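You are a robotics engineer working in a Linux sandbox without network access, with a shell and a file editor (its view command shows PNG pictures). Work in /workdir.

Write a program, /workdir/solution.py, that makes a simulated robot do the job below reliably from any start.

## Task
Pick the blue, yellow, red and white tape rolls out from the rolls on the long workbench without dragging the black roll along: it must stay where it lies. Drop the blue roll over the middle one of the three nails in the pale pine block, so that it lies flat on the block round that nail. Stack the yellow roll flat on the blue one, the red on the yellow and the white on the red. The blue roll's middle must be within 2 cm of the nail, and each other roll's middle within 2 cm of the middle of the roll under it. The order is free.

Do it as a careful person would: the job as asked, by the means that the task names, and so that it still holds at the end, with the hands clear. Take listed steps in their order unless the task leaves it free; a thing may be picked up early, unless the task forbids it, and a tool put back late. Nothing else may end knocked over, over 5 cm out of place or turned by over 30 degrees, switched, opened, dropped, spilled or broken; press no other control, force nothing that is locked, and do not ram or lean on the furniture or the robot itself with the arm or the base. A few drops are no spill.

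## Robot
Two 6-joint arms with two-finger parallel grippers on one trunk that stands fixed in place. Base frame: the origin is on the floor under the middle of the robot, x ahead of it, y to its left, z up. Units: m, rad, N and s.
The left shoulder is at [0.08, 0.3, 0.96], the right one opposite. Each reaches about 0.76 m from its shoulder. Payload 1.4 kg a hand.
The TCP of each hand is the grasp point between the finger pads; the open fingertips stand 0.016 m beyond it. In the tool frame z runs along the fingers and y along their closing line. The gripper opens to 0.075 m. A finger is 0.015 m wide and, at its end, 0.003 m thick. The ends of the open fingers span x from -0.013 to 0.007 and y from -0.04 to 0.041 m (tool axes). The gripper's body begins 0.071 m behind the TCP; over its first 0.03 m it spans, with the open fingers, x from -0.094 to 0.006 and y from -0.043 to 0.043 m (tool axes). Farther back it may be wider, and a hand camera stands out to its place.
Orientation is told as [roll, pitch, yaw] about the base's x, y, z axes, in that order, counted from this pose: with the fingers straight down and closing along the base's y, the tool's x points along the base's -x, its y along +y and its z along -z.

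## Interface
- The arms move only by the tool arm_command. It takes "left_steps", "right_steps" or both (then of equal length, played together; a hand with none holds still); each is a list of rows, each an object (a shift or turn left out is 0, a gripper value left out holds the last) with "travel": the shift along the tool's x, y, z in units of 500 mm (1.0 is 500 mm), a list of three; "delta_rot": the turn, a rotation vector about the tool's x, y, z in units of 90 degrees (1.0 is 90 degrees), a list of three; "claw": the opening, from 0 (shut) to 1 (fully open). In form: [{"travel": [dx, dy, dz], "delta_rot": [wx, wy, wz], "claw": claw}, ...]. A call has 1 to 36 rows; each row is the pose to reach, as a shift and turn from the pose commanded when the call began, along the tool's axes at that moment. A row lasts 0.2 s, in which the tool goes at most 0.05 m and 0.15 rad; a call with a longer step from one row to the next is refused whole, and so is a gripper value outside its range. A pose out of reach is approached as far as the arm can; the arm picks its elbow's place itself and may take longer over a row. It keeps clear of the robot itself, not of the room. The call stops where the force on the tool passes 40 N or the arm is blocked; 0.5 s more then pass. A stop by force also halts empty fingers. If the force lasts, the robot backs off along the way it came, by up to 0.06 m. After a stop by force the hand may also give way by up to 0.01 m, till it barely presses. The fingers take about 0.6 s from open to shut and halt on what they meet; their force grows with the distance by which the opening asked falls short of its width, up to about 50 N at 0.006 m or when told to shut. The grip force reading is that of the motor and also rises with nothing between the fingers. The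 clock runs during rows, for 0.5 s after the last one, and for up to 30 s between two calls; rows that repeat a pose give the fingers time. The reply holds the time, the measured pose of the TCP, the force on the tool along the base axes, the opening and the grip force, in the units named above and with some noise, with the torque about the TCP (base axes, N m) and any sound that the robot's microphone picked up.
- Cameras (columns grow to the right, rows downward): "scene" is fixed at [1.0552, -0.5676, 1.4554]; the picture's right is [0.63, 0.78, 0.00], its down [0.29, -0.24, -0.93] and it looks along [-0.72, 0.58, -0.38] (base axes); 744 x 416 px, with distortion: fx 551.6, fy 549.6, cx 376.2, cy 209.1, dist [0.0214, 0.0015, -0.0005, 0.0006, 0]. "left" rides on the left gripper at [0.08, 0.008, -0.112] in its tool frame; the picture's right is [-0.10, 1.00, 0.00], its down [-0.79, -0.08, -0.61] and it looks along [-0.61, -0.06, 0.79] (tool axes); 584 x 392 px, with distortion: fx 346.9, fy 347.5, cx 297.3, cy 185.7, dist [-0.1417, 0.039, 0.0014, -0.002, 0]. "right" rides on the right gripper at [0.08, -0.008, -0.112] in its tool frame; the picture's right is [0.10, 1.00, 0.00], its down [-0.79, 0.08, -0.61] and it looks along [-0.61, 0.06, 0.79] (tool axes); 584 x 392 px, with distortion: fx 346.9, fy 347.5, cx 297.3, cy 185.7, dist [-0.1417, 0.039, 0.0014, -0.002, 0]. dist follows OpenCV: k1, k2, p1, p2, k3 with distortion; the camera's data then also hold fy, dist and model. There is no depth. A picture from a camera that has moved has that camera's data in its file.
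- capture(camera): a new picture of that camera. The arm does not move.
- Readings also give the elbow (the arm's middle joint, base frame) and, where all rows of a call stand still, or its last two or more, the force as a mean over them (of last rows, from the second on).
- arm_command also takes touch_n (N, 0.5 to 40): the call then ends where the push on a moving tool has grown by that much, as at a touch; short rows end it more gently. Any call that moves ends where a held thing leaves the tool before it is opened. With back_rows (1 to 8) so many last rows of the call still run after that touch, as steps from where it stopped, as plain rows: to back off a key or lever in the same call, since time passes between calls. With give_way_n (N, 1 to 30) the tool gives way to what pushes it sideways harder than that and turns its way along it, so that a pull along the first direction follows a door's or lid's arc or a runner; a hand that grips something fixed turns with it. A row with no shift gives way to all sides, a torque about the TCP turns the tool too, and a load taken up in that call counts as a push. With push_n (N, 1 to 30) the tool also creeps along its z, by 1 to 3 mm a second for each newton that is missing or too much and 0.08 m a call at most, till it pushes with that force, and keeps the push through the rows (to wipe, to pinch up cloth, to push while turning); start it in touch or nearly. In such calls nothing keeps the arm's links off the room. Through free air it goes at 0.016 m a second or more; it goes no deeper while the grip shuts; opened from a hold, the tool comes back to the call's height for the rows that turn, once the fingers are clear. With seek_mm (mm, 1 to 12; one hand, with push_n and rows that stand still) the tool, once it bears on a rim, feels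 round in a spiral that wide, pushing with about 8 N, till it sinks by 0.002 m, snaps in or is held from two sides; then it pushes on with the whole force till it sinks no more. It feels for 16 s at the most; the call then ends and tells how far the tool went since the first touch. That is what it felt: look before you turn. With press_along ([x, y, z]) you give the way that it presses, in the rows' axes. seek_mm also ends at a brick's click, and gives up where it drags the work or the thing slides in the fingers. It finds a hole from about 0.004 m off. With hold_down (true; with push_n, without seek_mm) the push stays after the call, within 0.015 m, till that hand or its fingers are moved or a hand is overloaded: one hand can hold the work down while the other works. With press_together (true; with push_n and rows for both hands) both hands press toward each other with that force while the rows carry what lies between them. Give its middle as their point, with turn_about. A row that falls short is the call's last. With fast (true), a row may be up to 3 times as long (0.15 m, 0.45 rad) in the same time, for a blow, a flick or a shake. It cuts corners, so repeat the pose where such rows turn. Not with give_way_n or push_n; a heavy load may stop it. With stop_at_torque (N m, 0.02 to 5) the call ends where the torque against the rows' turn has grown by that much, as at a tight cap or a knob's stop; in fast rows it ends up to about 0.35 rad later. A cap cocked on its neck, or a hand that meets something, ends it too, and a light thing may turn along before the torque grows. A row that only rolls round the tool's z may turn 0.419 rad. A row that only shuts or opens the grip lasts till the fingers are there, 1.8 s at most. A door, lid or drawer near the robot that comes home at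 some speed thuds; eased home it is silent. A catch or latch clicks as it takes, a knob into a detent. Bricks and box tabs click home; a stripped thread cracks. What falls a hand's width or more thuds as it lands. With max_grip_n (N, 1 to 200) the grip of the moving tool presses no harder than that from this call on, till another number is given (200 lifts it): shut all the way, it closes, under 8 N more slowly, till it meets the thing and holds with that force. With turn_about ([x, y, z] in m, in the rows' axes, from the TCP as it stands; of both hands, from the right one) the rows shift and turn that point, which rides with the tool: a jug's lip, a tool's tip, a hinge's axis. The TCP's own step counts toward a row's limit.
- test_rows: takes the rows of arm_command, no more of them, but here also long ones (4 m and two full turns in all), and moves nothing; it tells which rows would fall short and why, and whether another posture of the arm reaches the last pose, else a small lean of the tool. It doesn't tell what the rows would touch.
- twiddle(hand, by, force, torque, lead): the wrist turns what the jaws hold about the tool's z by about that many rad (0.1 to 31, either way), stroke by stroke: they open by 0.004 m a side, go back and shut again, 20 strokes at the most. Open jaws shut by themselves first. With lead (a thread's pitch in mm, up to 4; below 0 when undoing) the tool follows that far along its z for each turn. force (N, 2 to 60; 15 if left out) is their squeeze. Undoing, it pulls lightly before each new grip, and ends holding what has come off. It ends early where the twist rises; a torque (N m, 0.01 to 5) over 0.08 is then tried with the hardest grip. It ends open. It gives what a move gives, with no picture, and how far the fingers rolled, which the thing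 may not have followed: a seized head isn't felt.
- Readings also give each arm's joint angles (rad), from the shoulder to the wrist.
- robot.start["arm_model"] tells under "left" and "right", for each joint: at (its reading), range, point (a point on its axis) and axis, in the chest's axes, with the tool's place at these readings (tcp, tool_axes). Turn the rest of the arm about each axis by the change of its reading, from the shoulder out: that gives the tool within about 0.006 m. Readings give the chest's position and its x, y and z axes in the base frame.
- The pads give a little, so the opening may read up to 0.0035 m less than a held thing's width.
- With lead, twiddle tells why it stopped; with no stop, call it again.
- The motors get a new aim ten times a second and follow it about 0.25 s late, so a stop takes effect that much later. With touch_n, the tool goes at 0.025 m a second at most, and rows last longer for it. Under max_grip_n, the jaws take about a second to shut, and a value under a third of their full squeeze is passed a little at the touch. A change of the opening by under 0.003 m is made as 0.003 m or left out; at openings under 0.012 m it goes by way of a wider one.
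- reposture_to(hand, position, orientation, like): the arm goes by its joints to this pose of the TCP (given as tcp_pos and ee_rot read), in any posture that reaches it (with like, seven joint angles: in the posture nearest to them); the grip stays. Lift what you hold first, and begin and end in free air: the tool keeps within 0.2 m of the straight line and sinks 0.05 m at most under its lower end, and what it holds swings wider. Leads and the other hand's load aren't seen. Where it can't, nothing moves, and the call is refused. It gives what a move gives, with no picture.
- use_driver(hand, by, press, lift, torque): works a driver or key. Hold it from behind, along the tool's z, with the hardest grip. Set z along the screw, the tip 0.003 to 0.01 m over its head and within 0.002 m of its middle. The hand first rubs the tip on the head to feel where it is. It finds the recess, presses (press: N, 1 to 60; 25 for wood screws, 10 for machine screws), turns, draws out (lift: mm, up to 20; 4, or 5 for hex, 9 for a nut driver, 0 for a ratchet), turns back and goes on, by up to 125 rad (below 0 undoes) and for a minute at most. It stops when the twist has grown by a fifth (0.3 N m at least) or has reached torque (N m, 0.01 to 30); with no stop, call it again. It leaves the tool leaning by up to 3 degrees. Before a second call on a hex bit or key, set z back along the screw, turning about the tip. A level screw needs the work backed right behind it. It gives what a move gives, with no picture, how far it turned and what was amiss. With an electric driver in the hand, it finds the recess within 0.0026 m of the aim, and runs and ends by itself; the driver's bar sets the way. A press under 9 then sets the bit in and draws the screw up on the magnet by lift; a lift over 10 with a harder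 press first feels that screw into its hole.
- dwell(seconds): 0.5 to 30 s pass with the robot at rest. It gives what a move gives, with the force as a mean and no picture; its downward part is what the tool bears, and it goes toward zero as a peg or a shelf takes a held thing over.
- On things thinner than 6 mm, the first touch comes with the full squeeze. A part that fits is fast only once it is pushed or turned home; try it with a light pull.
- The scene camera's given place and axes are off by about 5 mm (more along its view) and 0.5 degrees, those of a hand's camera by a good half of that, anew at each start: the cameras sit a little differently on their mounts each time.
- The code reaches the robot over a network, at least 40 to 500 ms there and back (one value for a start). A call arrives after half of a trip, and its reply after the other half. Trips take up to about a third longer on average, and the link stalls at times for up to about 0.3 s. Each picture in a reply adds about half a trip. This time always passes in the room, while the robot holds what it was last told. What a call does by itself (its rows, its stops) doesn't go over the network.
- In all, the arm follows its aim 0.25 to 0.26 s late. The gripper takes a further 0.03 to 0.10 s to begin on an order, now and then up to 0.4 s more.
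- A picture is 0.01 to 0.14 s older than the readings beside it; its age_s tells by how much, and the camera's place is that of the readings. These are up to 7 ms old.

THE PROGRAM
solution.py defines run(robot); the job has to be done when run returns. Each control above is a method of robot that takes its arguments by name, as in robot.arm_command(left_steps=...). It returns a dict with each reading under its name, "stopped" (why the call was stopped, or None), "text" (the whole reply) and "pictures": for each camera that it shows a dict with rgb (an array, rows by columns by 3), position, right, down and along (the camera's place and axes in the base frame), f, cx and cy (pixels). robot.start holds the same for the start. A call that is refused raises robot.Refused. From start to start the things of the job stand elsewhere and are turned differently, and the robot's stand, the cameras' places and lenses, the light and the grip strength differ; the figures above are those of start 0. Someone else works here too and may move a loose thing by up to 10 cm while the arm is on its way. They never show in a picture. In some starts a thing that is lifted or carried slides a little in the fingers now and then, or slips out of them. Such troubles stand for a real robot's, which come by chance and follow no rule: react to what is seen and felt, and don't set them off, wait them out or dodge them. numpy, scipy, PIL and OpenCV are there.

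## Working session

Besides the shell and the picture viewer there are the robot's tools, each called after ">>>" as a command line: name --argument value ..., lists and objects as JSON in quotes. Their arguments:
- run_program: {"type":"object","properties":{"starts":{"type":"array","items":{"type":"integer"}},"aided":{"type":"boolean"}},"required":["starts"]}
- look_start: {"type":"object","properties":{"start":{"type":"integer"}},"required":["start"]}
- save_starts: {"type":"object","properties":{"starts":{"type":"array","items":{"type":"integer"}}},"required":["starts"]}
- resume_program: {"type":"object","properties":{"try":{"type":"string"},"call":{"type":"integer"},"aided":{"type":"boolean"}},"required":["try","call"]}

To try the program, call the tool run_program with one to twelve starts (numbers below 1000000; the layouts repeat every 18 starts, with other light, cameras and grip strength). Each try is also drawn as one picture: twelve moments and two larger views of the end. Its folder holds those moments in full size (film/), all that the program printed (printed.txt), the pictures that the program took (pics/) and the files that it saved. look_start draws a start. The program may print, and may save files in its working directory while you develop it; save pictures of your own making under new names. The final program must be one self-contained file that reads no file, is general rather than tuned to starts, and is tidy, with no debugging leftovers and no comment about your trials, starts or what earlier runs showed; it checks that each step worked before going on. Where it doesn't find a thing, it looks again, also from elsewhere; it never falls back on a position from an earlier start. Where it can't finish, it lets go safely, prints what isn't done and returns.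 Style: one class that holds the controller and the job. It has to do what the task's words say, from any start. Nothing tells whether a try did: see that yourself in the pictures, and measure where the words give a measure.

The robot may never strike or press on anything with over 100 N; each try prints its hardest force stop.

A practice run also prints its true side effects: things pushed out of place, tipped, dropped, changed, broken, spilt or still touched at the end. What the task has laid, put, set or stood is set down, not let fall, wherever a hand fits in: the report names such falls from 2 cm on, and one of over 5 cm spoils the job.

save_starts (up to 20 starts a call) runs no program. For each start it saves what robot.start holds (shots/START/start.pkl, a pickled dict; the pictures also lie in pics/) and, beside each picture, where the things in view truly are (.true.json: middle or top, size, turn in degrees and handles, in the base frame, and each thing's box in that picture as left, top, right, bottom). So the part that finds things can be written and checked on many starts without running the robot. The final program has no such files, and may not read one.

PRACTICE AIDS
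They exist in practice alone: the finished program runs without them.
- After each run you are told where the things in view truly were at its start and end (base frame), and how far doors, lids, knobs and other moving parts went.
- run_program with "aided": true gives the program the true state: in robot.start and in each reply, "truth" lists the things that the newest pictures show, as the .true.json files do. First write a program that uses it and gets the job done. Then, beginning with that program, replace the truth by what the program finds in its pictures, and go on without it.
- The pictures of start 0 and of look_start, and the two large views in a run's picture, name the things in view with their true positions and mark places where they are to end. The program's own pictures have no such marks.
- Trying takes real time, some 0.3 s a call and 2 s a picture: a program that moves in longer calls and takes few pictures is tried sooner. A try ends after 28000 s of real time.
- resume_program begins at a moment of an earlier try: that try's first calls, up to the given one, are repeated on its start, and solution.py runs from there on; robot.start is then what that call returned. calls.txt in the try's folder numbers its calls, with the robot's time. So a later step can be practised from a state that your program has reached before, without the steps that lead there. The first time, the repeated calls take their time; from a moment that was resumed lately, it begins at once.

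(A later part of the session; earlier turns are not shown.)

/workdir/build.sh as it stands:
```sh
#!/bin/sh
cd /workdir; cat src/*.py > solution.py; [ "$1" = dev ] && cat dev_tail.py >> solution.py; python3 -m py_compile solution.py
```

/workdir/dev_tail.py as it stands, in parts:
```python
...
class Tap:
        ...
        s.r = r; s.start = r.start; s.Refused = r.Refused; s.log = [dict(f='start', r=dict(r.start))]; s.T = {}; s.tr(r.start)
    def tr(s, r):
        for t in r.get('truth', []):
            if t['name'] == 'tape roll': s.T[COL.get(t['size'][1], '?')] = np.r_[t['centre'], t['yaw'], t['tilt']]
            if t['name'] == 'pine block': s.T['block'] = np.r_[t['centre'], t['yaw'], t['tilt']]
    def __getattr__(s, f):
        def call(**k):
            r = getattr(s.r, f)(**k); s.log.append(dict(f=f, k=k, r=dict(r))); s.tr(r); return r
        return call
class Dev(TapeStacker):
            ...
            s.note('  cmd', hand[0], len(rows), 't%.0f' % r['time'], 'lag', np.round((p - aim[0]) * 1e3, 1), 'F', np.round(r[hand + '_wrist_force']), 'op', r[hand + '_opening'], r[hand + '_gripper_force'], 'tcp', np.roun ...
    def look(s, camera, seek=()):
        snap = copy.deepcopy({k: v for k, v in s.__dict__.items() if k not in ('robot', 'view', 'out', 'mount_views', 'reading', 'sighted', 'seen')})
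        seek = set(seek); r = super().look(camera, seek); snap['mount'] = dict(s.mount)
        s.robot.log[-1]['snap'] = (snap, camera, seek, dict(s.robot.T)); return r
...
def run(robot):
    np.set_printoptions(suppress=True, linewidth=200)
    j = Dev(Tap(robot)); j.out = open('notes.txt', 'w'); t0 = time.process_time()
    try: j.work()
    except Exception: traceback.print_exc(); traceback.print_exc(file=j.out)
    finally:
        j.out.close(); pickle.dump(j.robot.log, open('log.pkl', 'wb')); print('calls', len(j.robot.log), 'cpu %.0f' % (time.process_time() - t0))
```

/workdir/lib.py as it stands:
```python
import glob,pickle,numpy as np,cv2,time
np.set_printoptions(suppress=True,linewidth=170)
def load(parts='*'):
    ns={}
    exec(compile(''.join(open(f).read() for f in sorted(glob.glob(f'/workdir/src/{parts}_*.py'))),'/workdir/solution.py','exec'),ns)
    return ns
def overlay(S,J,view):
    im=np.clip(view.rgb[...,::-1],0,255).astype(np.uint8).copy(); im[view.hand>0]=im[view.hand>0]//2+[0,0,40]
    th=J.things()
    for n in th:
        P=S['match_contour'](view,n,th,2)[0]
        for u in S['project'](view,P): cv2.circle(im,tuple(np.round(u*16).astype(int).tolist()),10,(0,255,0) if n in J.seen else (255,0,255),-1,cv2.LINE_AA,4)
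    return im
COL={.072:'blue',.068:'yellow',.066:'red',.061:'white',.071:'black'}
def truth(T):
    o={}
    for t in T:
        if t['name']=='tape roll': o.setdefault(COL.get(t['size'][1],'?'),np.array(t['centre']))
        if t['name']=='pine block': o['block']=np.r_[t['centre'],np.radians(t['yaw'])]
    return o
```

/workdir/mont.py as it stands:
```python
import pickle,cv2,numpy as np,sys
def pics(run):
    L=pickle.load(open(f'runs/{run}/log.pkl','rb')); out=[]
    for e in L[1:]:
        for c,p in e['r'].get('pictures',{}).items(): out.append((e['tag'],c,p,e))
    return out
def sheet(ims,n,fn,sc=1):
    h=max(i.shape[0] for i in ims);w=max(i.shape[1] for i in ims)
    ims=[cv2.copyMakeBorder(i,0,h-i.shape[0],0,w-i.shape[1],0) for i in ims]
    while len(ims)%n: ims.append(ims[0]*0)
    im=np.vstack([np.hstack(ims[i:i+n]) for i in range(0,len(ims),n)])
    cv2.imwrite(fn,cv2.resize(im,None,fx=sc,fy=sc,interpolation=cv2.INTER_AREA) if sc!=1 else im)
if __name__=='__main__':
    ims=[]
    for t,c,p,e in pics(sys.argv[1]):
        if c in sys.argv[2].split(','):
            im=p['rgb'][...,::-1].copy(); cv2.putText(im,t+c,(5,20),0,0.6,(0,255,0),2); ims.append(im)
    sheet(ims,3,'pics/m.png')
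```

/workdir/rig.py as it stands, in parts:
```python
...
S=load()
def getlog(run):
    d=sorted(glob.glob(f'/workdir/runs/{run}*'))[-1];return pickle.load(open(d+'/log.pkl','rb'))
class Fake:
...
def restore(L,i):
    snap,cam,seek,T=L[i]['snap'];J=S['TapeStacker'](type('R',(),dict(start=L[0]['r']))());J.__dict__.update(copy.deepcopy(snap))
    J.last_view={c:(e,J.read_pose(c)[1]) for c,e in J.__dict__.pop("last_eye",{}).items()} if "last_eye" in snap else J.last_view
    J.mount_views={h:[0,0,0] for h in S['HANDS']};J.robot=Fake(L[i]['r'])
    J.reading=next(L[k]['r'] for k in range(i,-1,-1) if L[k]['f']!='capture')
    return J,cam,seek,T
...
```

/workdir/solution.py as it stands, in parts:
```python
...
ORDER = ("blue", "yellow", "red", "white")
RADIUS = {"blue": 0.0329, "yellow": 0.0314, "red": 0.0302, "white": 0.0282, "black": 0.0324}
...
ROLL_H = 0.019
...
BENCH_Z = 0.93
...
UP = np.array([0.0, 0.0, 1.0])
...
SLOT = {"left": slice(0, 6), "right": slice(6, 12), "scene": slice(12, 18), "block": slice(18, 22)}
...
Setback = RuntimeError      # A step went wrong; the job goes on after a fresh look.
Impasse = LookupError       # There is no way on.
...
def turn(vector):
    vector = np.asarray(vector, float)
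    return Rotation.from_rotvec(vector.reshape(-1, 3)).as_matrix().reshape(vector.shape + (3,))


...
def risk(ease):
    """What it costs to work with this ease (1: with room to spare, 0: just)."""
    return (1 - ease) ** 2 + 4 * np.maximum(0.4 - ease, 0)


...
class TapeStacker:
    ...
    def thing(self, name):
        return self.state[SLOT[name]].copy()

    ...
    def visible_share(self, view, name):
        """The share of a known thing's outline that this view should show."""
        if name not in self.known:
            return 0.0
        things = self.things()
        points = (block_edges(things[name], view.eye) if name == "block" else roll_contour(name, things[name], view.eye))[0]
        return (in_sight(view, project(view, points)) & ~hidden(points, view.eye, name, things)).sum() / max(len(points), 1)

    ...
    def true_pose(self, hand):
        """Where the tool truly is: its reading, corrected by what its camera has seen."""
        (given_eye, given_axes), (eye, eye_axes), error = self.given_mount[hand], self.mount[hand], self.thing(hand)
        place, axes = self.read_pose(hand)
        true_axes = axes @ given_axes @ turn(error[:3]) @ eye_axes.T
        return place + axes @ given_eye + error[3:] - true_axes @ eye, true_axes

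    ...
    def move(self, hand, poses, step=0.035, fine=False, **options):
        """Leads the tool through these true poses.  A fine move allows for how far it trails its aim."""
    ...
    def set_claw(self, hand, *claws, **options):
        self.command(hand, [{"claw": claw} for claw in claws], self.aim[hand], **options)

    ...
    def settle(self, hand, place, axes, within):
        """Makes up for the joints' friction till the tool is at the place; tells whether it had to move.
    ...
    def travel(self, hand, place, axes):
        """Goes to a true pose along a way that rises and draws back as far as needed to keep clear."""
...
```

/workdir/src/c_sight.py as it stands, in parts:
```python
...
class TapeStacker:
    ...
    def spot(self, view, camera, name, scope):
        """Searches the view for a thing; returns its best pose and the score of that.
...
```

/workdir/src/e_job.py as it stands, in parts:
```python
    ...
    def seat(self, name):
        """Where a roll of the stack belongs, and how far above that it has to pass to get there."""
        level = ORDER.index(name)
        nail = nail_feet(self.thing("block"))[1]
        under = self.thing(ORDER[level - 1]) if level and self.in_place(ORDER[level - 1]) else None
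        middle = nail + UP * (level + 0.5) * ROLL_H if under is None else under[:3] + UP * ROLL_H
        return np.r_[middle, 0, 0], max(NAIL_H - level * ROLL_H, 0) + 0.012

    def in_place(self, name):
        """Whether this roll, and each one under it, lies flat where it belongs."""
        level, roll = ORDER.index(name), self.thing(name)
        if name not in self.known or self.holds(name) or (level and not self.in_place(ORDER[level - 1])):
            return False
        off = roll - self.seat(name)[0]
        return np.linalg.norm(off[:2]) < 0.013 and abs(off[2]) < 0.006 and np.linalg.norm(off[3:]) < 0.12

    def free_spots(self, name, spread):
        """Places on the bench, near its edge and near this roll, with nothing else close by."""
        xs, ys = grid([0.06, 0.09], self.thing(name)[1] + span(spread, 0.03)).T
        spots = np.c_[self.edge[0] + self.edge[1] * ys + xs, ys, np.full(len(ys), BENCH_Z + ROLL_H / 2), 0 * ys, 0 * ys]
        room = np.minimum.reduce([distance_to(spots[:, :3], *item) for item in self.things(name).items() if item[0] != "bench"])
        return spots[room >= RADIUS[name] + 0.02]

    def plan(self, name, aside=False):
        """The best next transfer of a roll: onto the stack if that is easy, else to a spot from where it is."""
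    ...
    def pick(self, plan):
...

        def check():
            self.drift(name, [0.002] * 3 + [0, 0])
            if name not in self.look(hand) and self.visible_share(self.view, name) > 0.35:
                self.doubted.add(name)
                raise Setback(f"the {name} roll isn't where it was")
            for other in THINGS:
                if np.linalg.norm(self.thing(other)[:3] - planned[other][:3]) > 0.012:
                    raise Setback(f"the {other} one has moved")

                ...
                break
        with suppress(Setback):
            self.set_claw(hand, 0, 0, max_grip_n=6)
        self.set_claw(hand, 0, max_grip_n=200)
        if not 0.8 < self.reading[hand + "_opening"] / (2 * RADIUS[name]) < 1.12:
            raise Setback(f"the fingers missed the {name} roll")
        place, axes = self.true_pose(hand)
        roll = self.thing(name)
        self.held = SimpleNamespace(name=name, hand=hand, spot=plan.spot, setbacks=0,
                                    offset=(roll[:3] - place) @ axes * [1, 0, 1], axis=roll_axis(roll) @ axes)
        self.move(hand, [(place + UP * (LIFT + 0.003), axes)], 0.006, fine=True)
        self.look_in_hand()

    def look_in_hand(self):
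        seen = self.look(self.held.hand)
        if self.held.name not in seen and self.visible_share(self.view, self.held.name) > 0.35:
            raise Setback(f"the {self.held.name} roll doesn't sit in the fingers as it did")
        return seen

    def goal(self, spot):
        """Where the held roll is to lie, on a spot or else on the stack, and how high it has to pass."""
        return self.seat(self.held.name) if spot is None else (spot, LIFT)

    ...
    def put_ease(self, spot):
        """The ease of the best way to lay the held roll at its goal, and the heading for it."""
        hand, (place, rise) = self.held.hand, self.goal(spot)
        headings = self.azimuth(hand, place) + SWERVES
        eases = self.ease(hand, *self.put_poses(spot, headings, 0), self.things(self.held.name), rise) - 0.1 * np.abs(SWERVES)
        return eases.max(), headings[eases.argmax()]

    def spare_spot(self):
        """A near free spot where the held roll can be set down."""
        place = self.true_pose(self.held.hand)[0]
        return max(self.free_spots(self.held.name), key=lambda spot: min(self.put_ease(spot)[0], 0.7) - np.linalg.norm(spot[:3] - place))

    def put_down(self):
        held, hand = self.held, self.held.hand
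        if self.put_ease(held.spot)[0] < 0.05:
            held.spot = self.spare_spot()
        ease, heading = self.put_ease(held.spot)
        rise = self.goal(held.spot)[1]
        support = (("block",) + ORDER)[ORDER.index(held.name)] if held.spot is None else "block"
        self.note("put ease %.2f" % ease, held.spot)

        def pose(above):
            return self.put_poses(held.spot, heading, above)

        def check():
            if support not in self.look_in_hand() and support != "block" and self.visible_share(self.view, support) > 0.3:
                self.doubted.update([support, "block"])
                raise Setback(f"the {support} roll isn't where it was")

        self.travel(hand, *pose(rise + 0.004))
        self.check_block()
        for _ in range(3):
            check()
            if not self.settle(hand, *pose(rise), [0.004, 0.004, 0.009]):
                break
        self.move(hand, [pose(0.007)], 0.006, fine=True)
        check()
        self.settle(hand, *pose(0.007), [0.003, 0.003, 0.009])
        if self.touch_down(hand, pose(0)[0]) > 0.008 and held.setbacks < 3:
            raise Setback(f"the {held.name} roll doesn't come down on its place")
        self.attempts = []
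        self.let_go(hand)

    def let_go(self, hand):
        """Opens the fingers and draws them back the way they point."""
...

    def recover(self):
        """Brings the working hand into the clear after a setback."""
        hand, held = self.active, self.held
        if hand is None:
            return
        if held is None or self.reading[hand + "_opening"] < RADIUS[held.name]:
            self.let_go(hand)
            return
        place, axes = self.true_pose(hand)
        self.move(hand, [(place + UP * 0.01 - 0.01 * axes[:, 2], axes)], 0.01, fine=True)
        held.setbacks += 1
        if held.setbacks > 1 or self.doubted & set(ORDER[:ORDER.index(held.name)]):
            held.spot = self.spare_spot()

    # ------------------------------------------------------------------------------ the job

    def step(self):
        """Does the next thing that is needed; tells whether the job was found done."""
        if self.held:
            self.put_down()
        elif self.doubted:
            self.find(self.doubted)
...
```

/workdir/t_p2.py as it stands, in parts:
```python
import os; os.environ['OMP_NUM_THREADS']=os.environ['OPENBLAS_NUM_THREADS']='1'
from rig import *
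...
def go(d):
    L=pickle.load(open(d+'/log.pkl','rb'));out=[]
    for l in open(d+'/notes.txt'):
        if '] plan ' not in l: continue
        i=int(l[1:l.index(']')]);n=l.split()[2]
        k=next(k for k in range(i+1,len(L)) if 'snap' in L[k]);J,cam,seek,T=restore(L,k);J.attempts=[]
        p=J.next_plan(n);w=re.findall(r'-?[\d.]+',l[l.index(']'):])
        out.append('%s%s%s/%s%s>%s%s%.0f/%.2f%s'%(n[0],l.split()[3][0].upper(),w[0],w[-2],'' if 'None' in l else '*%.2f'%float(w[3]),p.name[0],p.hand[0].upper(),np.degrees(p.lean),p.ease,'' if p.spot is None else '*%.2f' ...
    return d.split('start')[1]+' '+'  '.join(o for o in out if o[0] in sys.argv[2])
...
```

```bash
cd /workdir && cat > t_p3.py <<'E'
import os; os.environ['OMP_NUM_THREADS']=os.environ['OPENBLAS_NUM_THREADS']='1'
from rig import *
from multiprocessing import Pool
import re
def f(p): return '%s%s%.0f/%.2f%s c%.2f'%(p.name[0],p.hand[0].upper(),np.degrees(p.lean),p.ease,'' if p.spot is None else '*%.2f,%.2f'%tuple(p.spot[:2]),p.cost)
def chain(J,names):
    s=J.state.copy();o=[];c=0
    for n,aside in names:
        for _ in range(3):
            p=J.plan(n,aside);o.append(f(p));J.state[S['SLOT'][n]]=J.seat(n)[0] if p.spot is None else p.spot
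            if p.spot is None or aside: break
    J.state=s;return ' '.join(o)
def go(d):
    L=pickle.load(open(d+'/log.pkl','rb'));out=[]
    l=next(l for l in open(d+'/notes.txt') if '] plan red' in l)
    i=int(l[1:l.index(']')])
    k=next(k for k in range(i+1,len(L)) if 'snap' in L[k]);J,cam,seek,T=restore(L,k);J.attempts=[]
    t=time.time();a=chain(J,[('red',0),('white',0)]);b=chain(J,[('white',1),('red',0),('white',0)])
    return '%s (%d) %s\n     alt %s  %.1fs'%(d.split('start')[1],int(d.split('start')[1])%18,a,b,time.time()-t)
print('\n'.join(Pool(2).map(go,['runs/'+a for a in sys.argv[1:]],1)))
E
python3 t_p3.py 014_start10031 014_start8116 014_start250000 014_start4016 014_start99999 014_start6006 014_start54321 013_start108
```

```text
10031 (5) rL50/0.61*0.58,0.21 c0.52 rL75/0.44 c0.31 wL53/0.74*0.57,0.05 c0.15 wR55/0.94 c0.00
     alt wL45/-0.20*0.57,0.05 c3.93 rL53/0.94*0.58,0.21 c0.37 rL75/0.44 c0.31 wR55/0.94 c0.00  4.3s
8116 (16) rL53/0.55*0.57,0.17 c0.53 rR63/0.51 c0.24 wR53/0.98 c0.00
     alt wR50/0.99*0.57,0.00 c0.09 rL53/0.55*0.57,0.17 c0.53 rR63/0.51 c0.24 wR53/0.98 c0.00  4.1s
250000 (16) rL53/0.46*0.57,0.17 c0.65 rR63/0.48 c0.27 wR53/0.98 c0.00
     alt wR50/0.99*0.57,0.01 c0.09 rL53/0.47*0.57,0.17 c0.64 rR63/0.48 c0.27 wR53/0.98 c0.00  4.4s
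4016 (2) rL50/0.66*0.57,-0.03 c0.22 rR50/0.97 c0.00 wR53/0.98 c0.00
     alt wR53/0.98*0.57,0.05 c0.09 rL53/0.94*0.59,0.21 c0.37 rL75/0.44 c0.31 wR53/0.98 c0.00  3.8s
99999 (9) rL42/0.92*0.53,-0.02 c0.26 rR42/0.62 c0.15 wR45/1.00 c0.00
     alt wR45/1.00*0.53,0.03 c0.09 rL45/1.00*0.53,0.22 c0.29 rL63/0.65 c0.20 wR42/1.00 c0.00  4.3s
6006 (12) rL42/1.00*0.52,0.21 c0.25 rL63/0.68 c0.16 wL38/0.94*0.52,0.05 c0.09 wR48/0.95 c0.00
     alt wL32/0.11*0.52,0.05 c2.03 rL42/1.00*0.52,0.21 c0.25 rL63/0.68 c0.16 wR48/0.95 c0.00  5.2s
54321 (15) rL40/0.99*0.55,0.27 c0.16 rL58/0.78 c0.06 wL42/0.93*0.52,0.11 c0.09 wR55/0.93 c0.01
     alt wL35/0.36*0.52,0.11 c0.67 rL42/0.99*0.55,0.27 c0.16 rL58/0.78 c0.06 wR55/0.93 c0.01  3.4s
108 (0) rL45/0.91*0.53,0.22 c0.37 rR65/0.46 c0.29 wL42/0.94*0.53,0.05 c0.09 wR50/0.93 c0.01
     alt wR45/0.67*0.53,0.05 c0.24 rL45/1.00*0.53,0.22 c0.36 rR65/0.46 c0.29 wR50/0.93 c0.01  6.0s
```

```bash
cd /workdir && python3 - <<'E'
s=open('src/e_job.py').read()
def sub(a,b):
    global s
    assert s.count(a)==1,a;s=s.replace(a,b)
a=s.index('    def spare_spot');b=s.index('    def put_down')
s=s[:a]+'''    def spare_spot(self):
        """A near spot, free or where it came from, on which the held roll can be set down."""
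        place = self.true_pose(self.held.hand)[0]
        spots = np.r_[self.free_spots(self.held.name, 0.45), [self.held.origin]]
        eases = np.array([self.put_ease(spot)[0] for spot in spots])
        if eases.max() < -0.3:
            raise Impasse(f"there is no spot to set the {self.held.name} roll down on")
        return spots[np.argmin(risk(eases) + np.linalg.norm(spots[:, :3] - place, axis=1))]

'''+s[b:]
sub('''spot=plan.spot, setbacks=0,
''','''spot=plan.spot, origin=roll * [1, 1, 1, 0, 0], setbacks=0,
''')
a=s.index('    def look_in_hand');b=s.index('    def goal')
s=s[:a]+'''    def check_hold(self):
        """Looks at the held roll, and at the roll that it is to lie on."""
        held = self.held
        missed = {name for name in set(RADIUS) - self.look(held.hand) if self.visible_share(self.view, name) > 0.35}
        if held.name in missed and held.setbacks < 3:
            raise Setback(f"the {held.name} roll doesn't sit in the fingers as it did")
        for under in ORDER[:ORDER.index(held.name)][-1:] * (held.spot is None):
            if under in missed or not self.in_place(under):
                self.doubted.update([under, "block"])
                raise Setback(f"the {under} roll isn't where it was")

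'''+s[b:]
sub('        self.look_in_hand()\n','        self.check_hold()\n')
sub('''        support = (("block",) + ORDER)[ORDER.index(held.name)] if held.spot is None else "block"
''','')
a=s.index('''        def check():
            if support not in''');b=s.index('        self.travel(hand, *pose(rise + 0.004))')
s=s[:a]+s[b:]
sub('''            check()
            if not self.settle(hand, *pose(rise)''','''            self.check_hold()
            if not self.settle(hand, *pose(rise)''')
sub('''        check()
        self.settle(hand, *pose(0.007)''','''        self.check_hold()
        self.settle(hand, *pose(0.007)''')
a=s.index('    def recover');b=s.index('    # ------------------------------------------------------------------------------ the job')
s=s[:a]+'''    def recover(self):
        """Brings the working hand into the clear after a setback, and decides where a held roll goes now."""
        hand, held = self.active, self.held
        if hand is None:
            return
        if held:
            held.setbacks += 1
            self.set_claw(hand, 0, 0)
        if held is None or self.reading[hand + "_opening"] < RADIUS[held.name]:
            self.let_go(hand)
            return
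        place, axes = self.true_pose(hand)
        self.move(hand, [(place + UP * 0.012 - 0.006 * axes[:, 2], axes)], 0.01, fine=True)
        needed = {"block", *ORDER[:ORDER.index(held.name)]}
        if held.spot is None and self.doubted & needed:
            self.travel(hand, place + UP * 0.02 - 0.05 * axes[:, 2], axes)
            self.look(hand, self.doubted & needed)
        if held.setbacks > 2 or (held.spot is None and (self.doubted & needed or not all(map(self.in_place, needed - {"block"})))):
            held.spot = self.spare_spot()

'''+s[b:]
open('src/e_job.py','w').write(s)

s=open('dev_tail.py').read()
sub('''            r = getattr(s.r, f)(**k); s.log''','''            r = s.fault(k) if f == 'arm_command' and s.slip else getattr(s.r, f)(**k); s.log''')
sub('''    def tr(s, r):''','''    slip = None
    def fault(s, k):
        key = next(x for x in k if x.endswith('_steps')); rows = k[key]; j = max(1, int(round(s.slip * len(rows)))); s.slip = None
        s.r.arm_command(**{key: rows[:j]}); s.r.arm_command(**{key: [{'claw': 1}] * 2})
        r = dict(s.r.arm_command(**{key: [{'claw': 0}] * 2})); r['stopped'] = 'INJECTED slip'; return r
    def tr(s, r):''')
sub('''    def look(s, camera''','''    def travel(s, hand, *pose):
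        if s.held and s.faults and s.faults[0][:2] == ('slip', s.held.name):
            s.robot.slip = s.faults.pop(0)[2]; print('INJECT slip', s.held.name, s.robot.slip)
        if s.held and s.faults and s.faults[0][:2] == ('slide', s.held.name):
            f = s.faults.pop(0); s.held.offset = s.held.offset + s.true_pose(hand)[1].T @ UP * f[2]; s.held.axis = turn([0, f[3], 0]) @ s.held.axis; print('INJECT', f)
        if s.held and s.faults and s.faults[0][:2] == ('block', s.held.name) and s.held.spot is None:
            f = s.faults.pop(0); print('INJECT', f)
            for n in ['block'] + [n for n in ORDER if s.in_place(n)]: s.state[SLOT[n]][:2] += f[2:4]
            pose = (pose[0] + np.r_[f[2:4], 0], pose[1])
        super().travel(hand, *pose)
    def next_plan(s, name):
        if s.faults and s.faults[0][:2] == ('moved', name):
            f = s.faults.pop(0); print('INJECT', f); s.state[SLOT[name]][:3] = [*(s.thing(name)[:2] + f[2:4]), BENCH_Z + ROLL_H / 2]
        return super().next_plan(name)
    def look(s, camera''')
sub('''t0 = time.process_time()
''','''t0 = time.process_time()
    rng = np.random.default_rng(int(np.asarray(robot.start['pictures']['left']['rgb'], np.int64).sum())); j.faults = FAULTS(rng)
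''')
s+='''exec(open('/workdir/faults.py').read()) if False else None
'''
s=s.replace('''exec(open('/workdir/faults.py').read()) if False else None
''','')
open('dev_tail.py','w').write(s)
open('build.sh','w').write('''#!/bin/sh
cd /workdir; cat src/*.py > solution.py; [ "$1" = dev ] && cat dev_tail.py faults_${2:-none}.py >> solution.py; python3 -m py_compile solution.py
''')
open('faults_none.py','w').write('def FAULTS(rng): return []\n')
open('faults_slip.py','w').write('''def FAULTS(rng):
    return [('slip', n, round(rng.uniform(0.05, 1), 2)) for n in ORDER if rng.random() < 0.6]
''')
open('faults_mix.py','w').write('''def FAULTS(rng):
    out = []
    for n in ORDER:
        k = rng.integers(4); a = rng.uniform(0, 7); r = rng.uniform(0.02, 0.1)
        if k == 0: out.append(('moved', n, round(rng.uniform(-.05, .03), 3), round(rng.choice([-1, 1]) * rng.uniform(.05, .09), 3)))
        if k == 1: out.append(('slide', n, round(rng.uniform(0, .008), 3), round(rng.uniform(-.25, .25), 2)))
        if k == 2: out.append(('block', n, round(r * np.cos(a) * .4, 3), round(r * np.sin(a), 3)))
    return out
''')
E
./build.sh dev slip; cat audit.py | head -30
```

```text
import sys,glob,pickle,numpy as np,re
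np.set_printoptions(suppress=True,linewidth=200)
for d in sorted(glob.glob('runs/'+sys.argv[1]+'*')):
    L=pickle.load(open(d+'/log.pkl','rb'));prev={};ev=[];lastheld=None
    for i,e in enumerate(L):
        if 'snap' not in e: continue
        s,cam,seek,T=e['snap'];h=s['held'].name if s['held'] else None
        for n,t in T.items():
            if n in prev and n!=h:
                dd=(t[:3]-prev[n][:3])*1e3
                if n==lastheld:
                    if np.linalg.norm(dd[:2])>5 or dd[2]<-13 or t[4]>3: ev.append(f'[{i}] released {n} {dd.round()} tilt {t[4]:.0f}')
                elif np.linalg.norm(dd)>2.1: ev.append(f'[{i}] {n} {dd.round()}'+(f' (holding {h})' if h else ''))
        prev=dict(T);lastheld=h
    N=open(d+'/notes.txt').read()
    print(d[5:],' '.join(f"{m[0][:3]}-{m[1][0]}{m[2]}{'S' if m[3]=='None' else ''}({m[4]})" for m in re.findall(r'plan (\w+) (\w+) \[ ?(\d+)\..*?\] (None|\[.*?\]) (\S+)',N)))
    for x in ev: print('    ',x)
```

>>> run_program --starts '[8116,9010,101,102,103,104,105,106]' --aided true

```text
start 8116: the program ran to its end; ended at 194 s after 162 calls; force stops 0; side effects: none; picture: runs/015_start8116/film.png
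truly, at the start (base frame, m): tape roll middle [0.61, 0.038, 0.977], turned -180.0 degrees; pine block middle [0.612, -0.161, 0.96], turned -123.0 degrees; tape roll middle [0.605, 0.03, 0.958], turned 180.0 degrees; tape roll middle [0.654, 0.015, 0.939], turned -180.0 degrees; tape roll middle [0.599, 0.005, 0.939], turned -180.0 degrees; third started nail middle [0.573, -0.219, 0.995], slid to 0.0 (shut 0.0, open 0.023); second started nail middle [0.612, -0.161, 0.995], slid to 0.0 (shut 0.0, open 0.023); tape roll middle [0.62, 0.08, 0.939], turned -180.0 degrees; first started nail middle [0.651, -0.103, 0.995], slid to 0.0 (shut 0.0, open 0.023); bench vice spindle handle middle [0.382, 0.645, 0.966], turned to -0.0 degrees (shut 0.0, open 4320.0); bench vice moving jaw middle [0.52, 0.645, 1.025], slid to -0.0 (shut 0.0, open 0.072); hex key drawer middle [0.749, -0.46, 0.72], slid to 0.0 (shut 0.0, open 0.296); flat file middle [0.787, 0.2, 0.943], turned -89.0 degrees; bench vice swivel body middle [0.616, 0.645, 1.017], turned to 0.0 degrees (shut -45.0, open 45.0)
truly, at the end (base frame, m): tape roll middle [0.609, -0.162, 0.999], turned 164.0 degrees; pine block middle [0.612, -0.161, 0.96], turned -123.0 degrees; tape roll middle [0.608, -0.164, 1.018], turned 166.0 degrees; tape roll middle [0.612, -0.164, 1.037], turned 165.0 degrees; tape roll middle [0.61, -0.165, 1.056], turned 164.0 degrees; third started nail middle [0.573, -0.219, 0.995], slid to 0.0 (shut 0.0, open 0.023); first started nail middle [0.651, -0.103, 0.995], slid to 0.0 (shut 0.0, open 0.023); tape roll middle [0.62, 0.08, 0.939], turned 180.0 degrees; bench vice spindle handle middle [0.382, 0.645, 0.966], turned to -0.0 degrees (shut 0.0, open 4320.0); bench vice moving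 jaw middle [0.52, 0.645, 1.025], slid to -0.0 (shut 0.0, open 0.072); bench vice swivel body middle [0.616, 0.645, 1.017], turned to 0.0 degrees (shut -45.0, open 45.0)
truly, parts that move: third started nail slides from 0 (shut) to 23 (open) mm: 0 at the start, 0 to 0 on the way, 0 at the end; second started nail slides from 0 (shut) to 23 (open) mm: 0 at the start, 0 to 0 on the way, 0 at the end; first started nail slides from 0 (shut) to 23 (open) mm: 0 at the start, 0 to 0 on the way, 0 at the end; bench vice spindle handle turns from 0 (shut) to 4320 (open) degrees: -0 at the start, -0 to -0 on the way, -0 at the end; bench vice moving jaw slides from 0 (shut) to 72 (open) mm: -0 at the start, -0 to -0 on the way, -0 at the end; hex key drawer slides from 0 (shut) to 296 (open) mm: 0 at the start, 0 to 0 on the way, 0 at the end; bench vice swivel body turns from -45 (shut) to 45 (open) degrees: 0 at the start, 0 to 0 on the way, 0 at the end; second slotted screw turns from 0 (shut) to 720 (open) degrees: 0 at the start, 0 to 0 on the way, 0 at the end
INJECT slip blue 0.98
Setback: the right arm was stopped: INJECTED slip
INJECT slip yellow 0.28
Setback: the right arm was stopped: INJECTED slip
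Done: the four rolls are stacked round the middle nail.
calls 159 cpu 15

start 9010: the program ran to its end; ended at 264 s after 209 calls; force stops 0; side effects: none; picture: runs/015_start9010/film.png
truly, at the start (base frame, m): tape roll middle [0.56, 0.238, 0.977], turned -180.0 degrees; pine block middle [0.558, 0.033, 0.96], turned -117.0 degrees; tape roll middle [0.555, 0.23, 0.958], turned 180.0 degrees; tape roll middle [0.604, 0.215, 0.939], turned -180.0 degrees; tape roll middle [0.549, 0.205, 0.939], turned -180.0 degrees; first started nail middle [0.59, 0.095, 0.995], slid to 0.0 (shut 0.0, open 0.023); third started nail middle [0.526, -0.029, 0.995], slid to 0.0 (shut 0.0, open 0.023); second started nail middle [0.558, 0.033, 0.995], slid to 0.0 (shut 0.0, open 0.023); hex key middle [0.683, -0.286, 0.706], turned -92.0 degrees; hex key middle [0.683, -0.165, 0.706], turned -89.0 degrees; hex key drawer middle [0.699, -0.26, 0.72], slid to 0.0 (shut 0.0, open 0.296); flat file middle [0.737, 0.4, 0.943], turned -89.0 degrees
truly, at the end (base frame, m): tape roll middle [0.56, 0.032, 0.999], turned 160.0 degrees; pine block middle [0.558, 0.033, 0.96], turned -117.0 degrees; tape roll middle [0.558, 0.033, 1.018], turned -113.0 degrees; tape roll middle [0.56, 0.03, 1.037], turned -174.0 degrees; tape roll middle [0.56, 0.029, 1.056], turned 149.0 degrees; tape roll middle [0.57, 0.28, 0.939], turned 180.0 degrees; first started nail middle [0.59, 0.095, 0.995], slid to 0.0 (shut 0.0, open 0.023); third started nail middle [0.526, -0.029, 0.995], slid to 0.0 (shut 0.0, open 0.023); flat file middle [0.737, 0.4, 0.943], turned -89.0 degrees; flat screwdriver middle [0.792, 0.405, 0.943], turned -91.0 degrees
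truly, parts that move: first started nail slides from 0 (shut) to 23 (open) mm: 0 at the start, 0 to 0 on the way, 0 at the end; third started nail slides from 0 (shut) to 23 (open) mm: 0 at the start, 0 to 0 on the way, 0 at the end; second started nail slides from 0 (shut) to 23 (open) mm: 0 at the start, 0 to 0 on the way, 0 at the end; hex key drawer slides from 0 (shut) to 296 (open) mm: 0 at the start, 0 to 0 on the way, 0 at the end; second slotted screw turns from 0 (shut) to 720 (open) degrees: 0 at the start, 0 to 0 on the way, 0 at the end; first slotted screw turns from 0 (shut) to 720 (open) degrees: 0 at the start, 0 to 0 on the way, 0 at the end
INJECT slip blue 0.78
Setback: the left arm was stopped: INJECTED slip
INJECT slip yellow 0.61
Setback: the left arm was stopped: INJECTED slip
INJECT slip red 0.88
Setback: the left arm was stopped: INJECTED slip
INJECT slip white 0.17
Setback: the left arm was stopped: INJECTED slip
Done: the four rolls are stacked round the middle nail.
calls 202 cpu 31

start 101: the program ran to its end; ended at 323 s after 246 calls; force stops 0; side effects: none; picture: runs/015_start101/film.png
truly, at the start (base frame, m): tape roll middle [0.56, 0.188, 0.977], turned -180.0 degrees; pine block middle [0.559, -0.011, 0.96], turned -75.0 degrees; tape roll middle [0.555, 0.18, 0.958], turned 180.0 degrees; tape roll middle [0.604, 0.165, 0.939], turned -180.0 degrees; tape roll middle [0.549, 0.155, 0.939], turned -180.0 degrees; tape roll middle [0.57, 0.23, 0.939], turned -180.0 degrees; first started nail middle [0.541, 0.057, 0.995], slid to 0.0 (shut 0.0, open 0.023); third started nail middle [0.577, -0.079, 0.995], slid to 0.0 (shut 0.0, open 0.023); second started nail middle [0.559, -0.011, 0.995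], slid to 0.0 (shut 0.0, open 0.023); hex key middle [0.683, -0.336, 0.706], turned -92.0 degrees; hex key middle [0.683, -0.215, 0.706], turned -89.0 degrees; hex key drawer middle [0.699, -0.31, 0.72], slid to 0.0 (shut 0.0, open 0.296); flat file middle [0.737, 0.35, 0.943], turned -89.0 degrees
truly, at the end (base frame, m): tape roll middle [0.561, -0.014, 0.999], turned -123.0 degrees; pine block middle [0.562, -0.011, 0.96], turned -76.0 degrees; tape roll middle [0.56, -0.015, 1.018], turned -149.0 degrees; tape roll middle [0.562, -0.016, 1.037], turned 172.0 degrees; tape roll middle [0.564, -0.021, 1.056], turned -122.0 degrees; tape roll middle [0.57, 0.23, 0.939], turned -180.0 degrees; first started nail middle [0.546, 0.057, 0.995], slid to 0.0 (shut 0.0, open 0.023); third started nail middle [0.578, -0.08, 0.995], slid to 0.0 (shut 0.0, open 0.023); flat file middle [0.737, 0.35, 0.943], turned -89.0 degrees
truly, parts that move: first started nail slides from 0 (shut) to 23 (open) mm: 0 at the start, 0 to 0 on the way, 0 at the end; third started nail slides from 0 (shut) to 23 (open) mm: 0 at the start, 0 to 0 on the way, 0 at the end; second started nail slides from 0 (shut) to 23 (open) mm: 0 at the start, 0 to 0 on the way, 0 at the end; hex key drawer slides from 0 (shut) to 296 (open) mm: 0 at the start, 0 to 0 on the way, 0 at the end; second slotted screw turns from 0 (shut) to 720 (open) degrees: 0 at the start, 0 to 0 on the way, 0 at the end; first slotted screw turns from 0 (shut) to 720 (open) degrees: 0 at the start, 0 to 0 on the way, 0 at the end
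INJECT slip blue 0.23
Setback: the left arm was stopped: INJECTED slip
Setback: the blue roll doesn't sit in the fingers as it did
INJECT slip white 0.23
Setback: the left arm was stopped: INJECTED slip
Done: the four rolls are stacked round the middle nail.
calls 243 cpu 40

start 102: the program ran to its end; ended at 50 s after 35 calls; force stops 0; side effects: none; picture: runs/015_start102/film.png
truly, at the start (base frame, m): tape roll middle [0.56, 0.088, 0.977], turned -180.0 degrees; pine block middle [0.562, -0.111, 0.96], turned 119.0 degrees; tape roll middle [0.555, 0.08, 0.958], turned 180.0 degrees; tape roll middle [0.604, 0.065, 0.939], turned -180.0 degrees; tape roll middle [0.549, 0.055, 0.939], turned -180.0 degrees; tape roll middle [0.57, 0.13, 0.939], turned -180.0 degrees; first started nail middle [0.596, -0.172, 0.995], slid to 0.0 (shut 0.0, open 0.023); second started nail middle [0.562, -0.111, 0.995], slid to 0.0 (shut 0.0, open 0.023); third started nail middle [0.528, -0.05, 0.995], slid to 0.0 (shut 0.0, open 0.023); bench vice spindle handle middle [0.332, 0.695, 0.966], turned to -0.0 degrees (shut 0.0, open 4320.0); hex key middle [0.683, -0.315, 0.706], turned -89.0 degrees; hex key middle [0.683, -0.436, 0.706], turned -92.0 degrees; hex key drawer middle [0.699, -0.41, 0.72], slid to 0.0 (shut 0.0, open 0.296); bench vice moving jaw middle [0.47, 0.695, 1.025], slid to -0.0 (shut 0.0, open 0.072)
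truly, at the end (base frame, m): tape roll middle [0.573, 0.02, 0.957], turned 163.0 degrees; pine block middle [0.562, -0.111, 0.96], turned 119.0 degrees; tape roll middle [0.556, 0.08, 0.958], turned -179.0 degrees; tape roll middle [0.605, 0.066, 0.939], turned -179.0 degrees; tape roll middle [0.549, 0.056, 0.939], turned -179.0 degrees; first started nail middle [0.596, -0.172, 0.995], slid to 0.0 (shut 0.0, open 0.023); second started nail middle [0.562, -0.111, 0.995], slid to 0.0 (shut 0.0, open 0.023); third started nail middle [0.528, -0.05, 0.995], slid to 0.0 (shut 0.0, open 0.023); tape roll middle [0.57, 0.13, 0.939], turned -180.0 degrees; bench vice moving jaw middle [0.47, 0.695, 1.025], slid to -0.0 (shut 0.0, open 0.072); flat file middle [0.737, 0.25, 0.943], turned -89.0 degrees; bench vice spindle handle middle [0.332, 0.695, 0.966], turned to -0.0 degrees (shut 0.0, open 4320.0); bench vice swivel body middle [0.566, 0.695, 1.017], turned to 0.0 degrees (shut -45.0, open 45.0)
truly, parts that move: first started nail slides from 0 (shut) to 23 (open) mm: 0 at the start, 0 to 0 on the way, 0 at the end; second started nail slides from 0 (shut) to 23 (open) mm: 0 at the start, 0 to 0 on the way, 0 at the end; third started nail slides from 0 (shut) to 23 (open) mm: 0 at the start, 0 to 0 on the way, 0 at the end; bench vice spindle handle turns from 0 (shut) to 4320 (open) degrees: -0 at the start, -0 to -0 on the way, -0 at the end; hex key drawer slides from 0 (shut) to 296 (open) mm: 0 at the start, 0 to 0 on the way, 0 at the end; bench vice moving jaw slides from 0 (shut) to 72 (open) mm: -0 at the start, -0 to -0 on the way, -0 at the end; bench vice swivel body turns from -45 (shut) to 45 (open) degrees: 0 at the start, 0 to 0 on the way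, 0 at the end; second slotted screw turns from 0 (shut) to 720 (open) degrees: 0 at the start, 0 to 0 on the way, 0 at the end
INJECT slip blue 0.15
Setback: the right arm was stopped: INJECTED slip
Not done, as no hand has the room and the reach to move the blue roll.  Rolls not in their place: blue, yellow, red, white.
calls 34 cpu 7

start 103: the program ran to its end; ended at 280 s after 179 calls; force stops 0; side effects: none; picture: runs/015_start103/film.png
truly, at the start (base frame, m): tape roll middle [0.56, 0.088, 0.977], turned -180.0 degrees; pine block middle [0.566, -0.114, 0.96], turned -126.0 degrees; tape roll middle [0.555, 0.08, 0.958], turned 180.0 degrees; tape roll middle [0.604, 0.065, 0.939], turned -180.0 degrees; tape roll middle [0.549, 0.055, 0.939], turned -180.0 degrees; third started nail middle [0.525, -0.171, 0.995], slid to 0.0 (shut 0.0, open 0.023); tape roll middle [0.57, 0.13, 0.939], turned -180.0 degrees; second started nail middle [0.566, -0.114, 0.995], slid to 0.0 (shut 0.0, open 0.023); first started nail middle [0.607, -0.057, 0.995], slid to 0.0 (shut 0.0, open 0.023); hex key middle [0.683, -0.315, 0.706], turned -89.0 degrees; hex key middle [0.683, -0.436, 0.706], turned -92.0 degrees; hex key drawer middle [0.699, -0.41, 0.72], slid to 0.0 (shut 0.0, open 0.296)
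truly, at the end (base frame, m): tape roll middle [0.566, -0.114, 0.999], turned 169.0 degrees; pine block middle [0.566, -0.114, 0.96], turned -126.0 degrees; tape roll middle [0.57, -0.118, 1.018], turned 168.0 degrees; tape roll middle [0.576, -0.118, 1.037], turned 163.0 degrees; tape roll middle [0.576, -0.117, 1.056], turned 165.0 degrees; third started nail middle [0.525, -0.171, 0.995], slid to 0.0 (shut 0.0, open 0.023); tape roll middle [0.57, 0.13, 0.939], turned -180.0 degrees; first started nail middle [0.607, -0.057, 0.995], slid to 0.0 (shut 0.0, open 0.023); flat file middle [0.737, 0.25, 0.943], turned -89.0 degrees
truly, parts that move: third started nail slides from 0 (shut) to 23 (open) mm: 0 at the start, 0 to 0 on the way, 0 at the end; second started nail slides from 0 (shut) to 23 (open) mm: 0 at the start, 0 to 0 on the way, 0 at the end; first started nail slides from 0 (shut) to 23 (open) mm: 0 at the start, 0 to 0 on the way, 0 at the end; hex key drawer slides from 0 (shut) to 296 (open) mm: 0 at the start, 0 to 0 on the way, 0 at the end; bench vice moving jaw slides from 0 (shut) to 72 (open) mm: -0 at the start, -0 to -0 on the way, -0 at the end; bench vice swivel body turns from -45 (shut) to 45 (open) degrees: 0 at the start, 0 to 0 on the way, 0 at the end; second slotted screw turns from 0 (shut) to 720 (open) degrees: 0 at the start, 0 to 0 on the way, 0 at the end; bench vice spindle handle turns from 0 (shut) to 4320 (open) degrees: -0 at the start, -0 to -0 on the way, -0 at the end
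INJECT slip yellow 0.62
Setback: the right arm was stopped: INJECTED slip
INJECT slip white 0.3
Setback: the right arm was stopped: INJECTED slip
Done: the four rolls are stacked round the middle nail.
calls 176 cpu 21

start 104: the program ran to its end; ended at 185 s after 128 calls; force stops 0; side effects: tape roll was dropped, not set down; picture: runs/015_start104/film.png
truly, at the start (base frame, m): tape roll middle [0.56, 0.238, 0.977], turned -180.0 degrees; pine block middle [0.554, 0.028, 0.96], turned -33.0 degrees; tape roll middle [0.555, 0.23, 0.958], turned 180.0 degrees; tape roll middle [0.604, 0.215, 0.939], turned -180.0 degrees; tape roll middle [0.549, 0.205, 0.939], turned -180.0 degrees; tape roll middle [0.57, 0.28, 0.939], turned -180.0 degrees; first started nail middle [0.495, 0.066, 0.995], slid to 0.0 (shut 0.0, open 0.023); second started nail middle [0.554, 0.028, 0.995], slid to 0.0 (shut 0.0, open 0.023); hex key middle [0.683, -0.286, 0.706], turned -92.0 degrees; hex key middle [0.683, -0.165, 0.706], turned -89.0 degrees; hex key drawer middle [0.699, -0.26, 0.72], slid to 0.0 (shut 0.0, open 0.296); flat file middle [0.737, 0.4, 0.943], turned -89.0 degrees; third started nail middle [0.613, -0.01, 0.995], slid to 0.0 (shut 0.0, open 0.023); wrench socket middle [0.626, -0.573, 0.721], turned -91.0 degrees
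truly, at the end (base frame, m): tape roll middle [0.561, 0.026, 0.999], turned 155.0 degrees; pine block middle [0.554, 0.028, 0.96], turned -32.0 degrees; tape roll middle [0.564, 0.025, 1.018], turned 126.0 degrees; tape roll middle [0.662, 0.364, 0.939], turned 42.0 degrees; tape roll middle [0.547, 0.206, 0.939], turned -178.0 degrees; tape roll middle [0.568, 0.284, 0.939], turned -173.0 degrees; first started nail middle [0.495, 0.066, 0.995], slid to 0.0 (shut 0.0, open 0.023); third started nail middle [0.613, -0.01, 0.995], slid to 0.0 (shut 0.0, open 0.023); flat file middle [0.737, 0.4, 0.943], turned -89.0 degrees; flat screwdriver middle [0.792, 0.405, 0.943], turned -91.0 degrees
truly, parts that move: first started nail slides from 0 (shut) to 23 (open) mm: 0 at the start, 0 to 0 on the way, 0 at the end; second started nail slides from 0 (shut) to 23 (open) mm: 0 at the start, 0 to 0 on the way, 0 at the end; hex key drawer slides from 0 (shut) to 296 (open) mm: 0 at the start, 0 to 0 on the way, 0 at the end; third started nail slides from 0 (shut) to 23 (open) mm: 0 at the start, 0 to 0 on the way, 0 at the end; first slotted screw turns from 0 (shut) to 720 (open) degrees: 0 at the start, 0 to 0 on the way, 0 at the end; second slotted screw turns from 0 (shut) to 720 (open) degrees: 0 at the start, 0 to 0 on the way, 0 at the end
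INJECT slip blue 0.1
Setback: the left arm was stopped: INJECTED slip
INJECT slip yellow 0.18
Setback: the left arm was stopped: INJECTED slip
INJECT slip red 0.76
Setback: the left arm was stopped: INJECTED slip
Not done, as no hand has the room and the reach to move the red roll.  Rolls not in their place: red, white.
calls 123 cpu 16

start 105: the program ran to its end; ended at 267 s after 172 calls; force stops 0; side effects: none; picture: runs/015_start105/film.png
truly, at the start (base frame, m): tape roll middle [0.56, 0.138, 0.977], turned -180.0 degrees; pine block middle [0.563, -0.063, 0.96], turned -51.0 degrees; tape roll middle [0.555, 0.13, 0.958], turned 180.0 degrees; tape roll middle [0.604, 0.115, 0.939], turned -180.0 degrees; tape roll middle [0.549, 0.105, 0.939], turned -180.0 degrees; tape roll middle [0.57, 0.18, 0.939], turned -180.0 degrees; second started nail middle [0.563, -0.063, 0.995], slid to 0.0 (shut 0.0, open 0.023); third started nail middle [0.607, -0.118, 0.995], slid to 0.0 (shut 0.0, open 0.023); first started nail middle [0.519, -0.008, 0.995], slid to 0.0 (shut 0.0, open 0.023); hex key middle [0.683, -0.265, 0.706], turned -89.0 degrees; hex key middle [0.683, -0.386, 0.706], turned -92.0 degrees; hex key drawer middle [0.699, -0.36, 0.72], slid to 0.0 (shut 0.0, open 0.296); flat file middle [0.737, 0.3, 0.943], turned -89.0 degrees
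truly, at the end (base frame, m): tape roll middle [0.566, -0.069, 0.999], turned 161.0 degrees; pine block middle [0.563, -0.063, 0.96], turned -51.0 degrees; tape roll middle [0.568, -0.07, 1.018], turned 160.0 degrees; tape roll middle [0.571, -0.073, 1.037], turned -171.0 degrees; tape roll middle [0.572, -0.076, 1.056], turned -127.0 degrees; tape roll middle [0.57, 0.18, 0.939], turned 180.0 degrees; third started nail middle [0.607, -0.118, 0.995], slid to 0.0 (shut 0.0, open 0.023); first started nail middle [0.519, -0.008, 0.995], slid to 0.0 (shut 0.0, open 0.023); flat file middle [0.737, 0.3, 0.943], turned -89.0 degrees; flat screwdriver middle [0.792, 0.305, 0.943], turned -91.0 degrees
truly, parts that move: second started nail slides from 0 (shut) to 23 (open) mm: 0 at the start, 0 to 0 on the way, 0 at the end; third started nail slides from 0 (shut) to 23 (open) mm: 0 at the start, 0 to 0 on the way, 0 at the end; first started nail slides from 0 (shut) to 23 (open) mm: 0 at the start, 0 to 0 on the way, 0 at the end; hex key drawer slides from 0 (shut) to 296 (open) mm: 0 at the start, 0 to 0 on the way, 0 at the end; second slotted screw turns from 0 (shut) to 720 (open) degrees: 0 at the start, 0 to 0 on the way, 0 at the end; first slotted screw turns from 0 (shut) to 720 (open) degrees: 0 at the start, 0 to 0 on the way, 0 at the end
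INJECT slip yellow 0.86
Setback: the right arm was stopped: INJECTED slip
INJECT slip red 0.91
Setback: the left arm was stopped: INJECTED slip
Done: the four rolls are stacked round the middle nail.
calls 169 cpu 24

start 106: the program ran to its end; ended at 180 s after 106 calls; force stops 0; side effects: tape roll on the floor; tape roll was dropped, not set down; picture: runs/015_start106/film.png
truly, at the start (base frame, m): tape roll middle [0.61, 0.038, 0.977], turned -180.0 degrees; pine block middle [0.612, -0.161, 0.96], turned -123.0 degrees; tape roll middle [0.605, 0.03, 0.958], turned 180.0 degrees; tape roll middle [0.654, 0.015, 0.939], turned -180.0 degrees; tape roll middle [0.599, 0.005, 0.939], turned -180.0 degrees; third started nail middle [0.573, -0.219, 0.995], slid to 0.0 (shut 0.0, open 0.023); second started nail middle [0.612, -0.161, 0.995], slid to 0.0 (shut 0.0, open 0.023); tape roll middle [0.62, 0.08, 0.939], turned -180.0 degrees; first started nail middle [0.651, -0.103, 0.995], slid to 0.0 (shut 0.0, open 0.023); bench vice spindle handle middle [0.382, 0.645, 0.966], turned to -0.0 degrees (shut 0.0, open 4320.0); hex key middle [0.733, -0.365, 0.706], turned -89.0 degrees; bench vice moving jaw middle [0.52, 0.645, 1.025], slid to -0.0 (shut 0.0, open 0.072); hex key drawer middle [0.749, -0.46, 0.72], slid to 0.0 (shut 0.0, open 0.296); bench vice swivel body middle [0.616, 0.645, 1.017], turned to 0.0 degrees (shut -45.0, open 45.0)
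truly, at the end (base frame, m): tape roll middle [0.61, -0.163, 0.999], turned 163.0 degrees; pine block middle [0.612, -0.161, 0.96], turned -123.0 degrees; tape roll middle [0.654, 0.015, 0.939], turned -180.0 degrees; tape roll middle [0.599, 0.005, 0.939], turned -180.0 degrees; third started nail middle [0.573, -0.219, 0.995], slid to 0.0 (shut 0.0, open 0.023); second started nail middle [0.612, -0.161, 0.995], slid to 0.0 (shut 0.0, open 0.023); first started nail middle [0.651, -0.103, 0.995], slid to 0.0 (shut 0.0, open 0.023); tape roll middle [0.62, 0.08, 0.939], turned 180.0 degrees; bench vice spindle handle middle [0.382, 0.645, 0.966], turned to -0.0 degrees (shut 0.0, open 4320.0); bench vice moving jaw middle [0.52, 0.645, 1.025], slid to -0.0 (shut 0.0, open 0.072); bench vice swivel body middle [0.616, 0.645, 1.017], turned to 0.0 degrees (shut -45.0, open 45.0)
truly, parts that move: third started nail slides from 0 (shut) to 23 (open) mm: 0 at the start, 0 to 0 on the way, 0 at the end; second started nail slides from 0 (shut) to 23 (open) mm: 0 at the start, 0 to 0 on the way, 0 at the end; first started nail slides from 0 (shut) to 23 (open) mm: 0 at the start, 0 to 0 on the way, 0 at the end; bench vice spindle handle turns from 0 (shut) to 4320 (open) degrees: -0 at the start, -0 to -0 on the way, -0 at the end; bench vice moving jaw slides from 0 (shut) to 72 (open) mm: -0 at the start, -0 to -0 on the way, -0 at the end; hex key drawer slides from 0 (shut) to 296 (open) mm: 0 at the start, 0 to 0 on the way, 0 at the end; bench vice swivel body turns from -45 (shut) to 45 (open) degrees: 0 at the start, 0 to 0 on the way, 0 at the end; second slotted screw turns from 0 (shut) to 720 (open) degrees: 0 at the start, 0 to 0 on the way, 0 at the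 end
INJECT slip yellow 0.72
Setback: the right arm was stopped: INJECTED slip
Not done, as these can't be found: yellow.  Rolls not in their place: yellow, red, white.
calls 105 cpu 23
```

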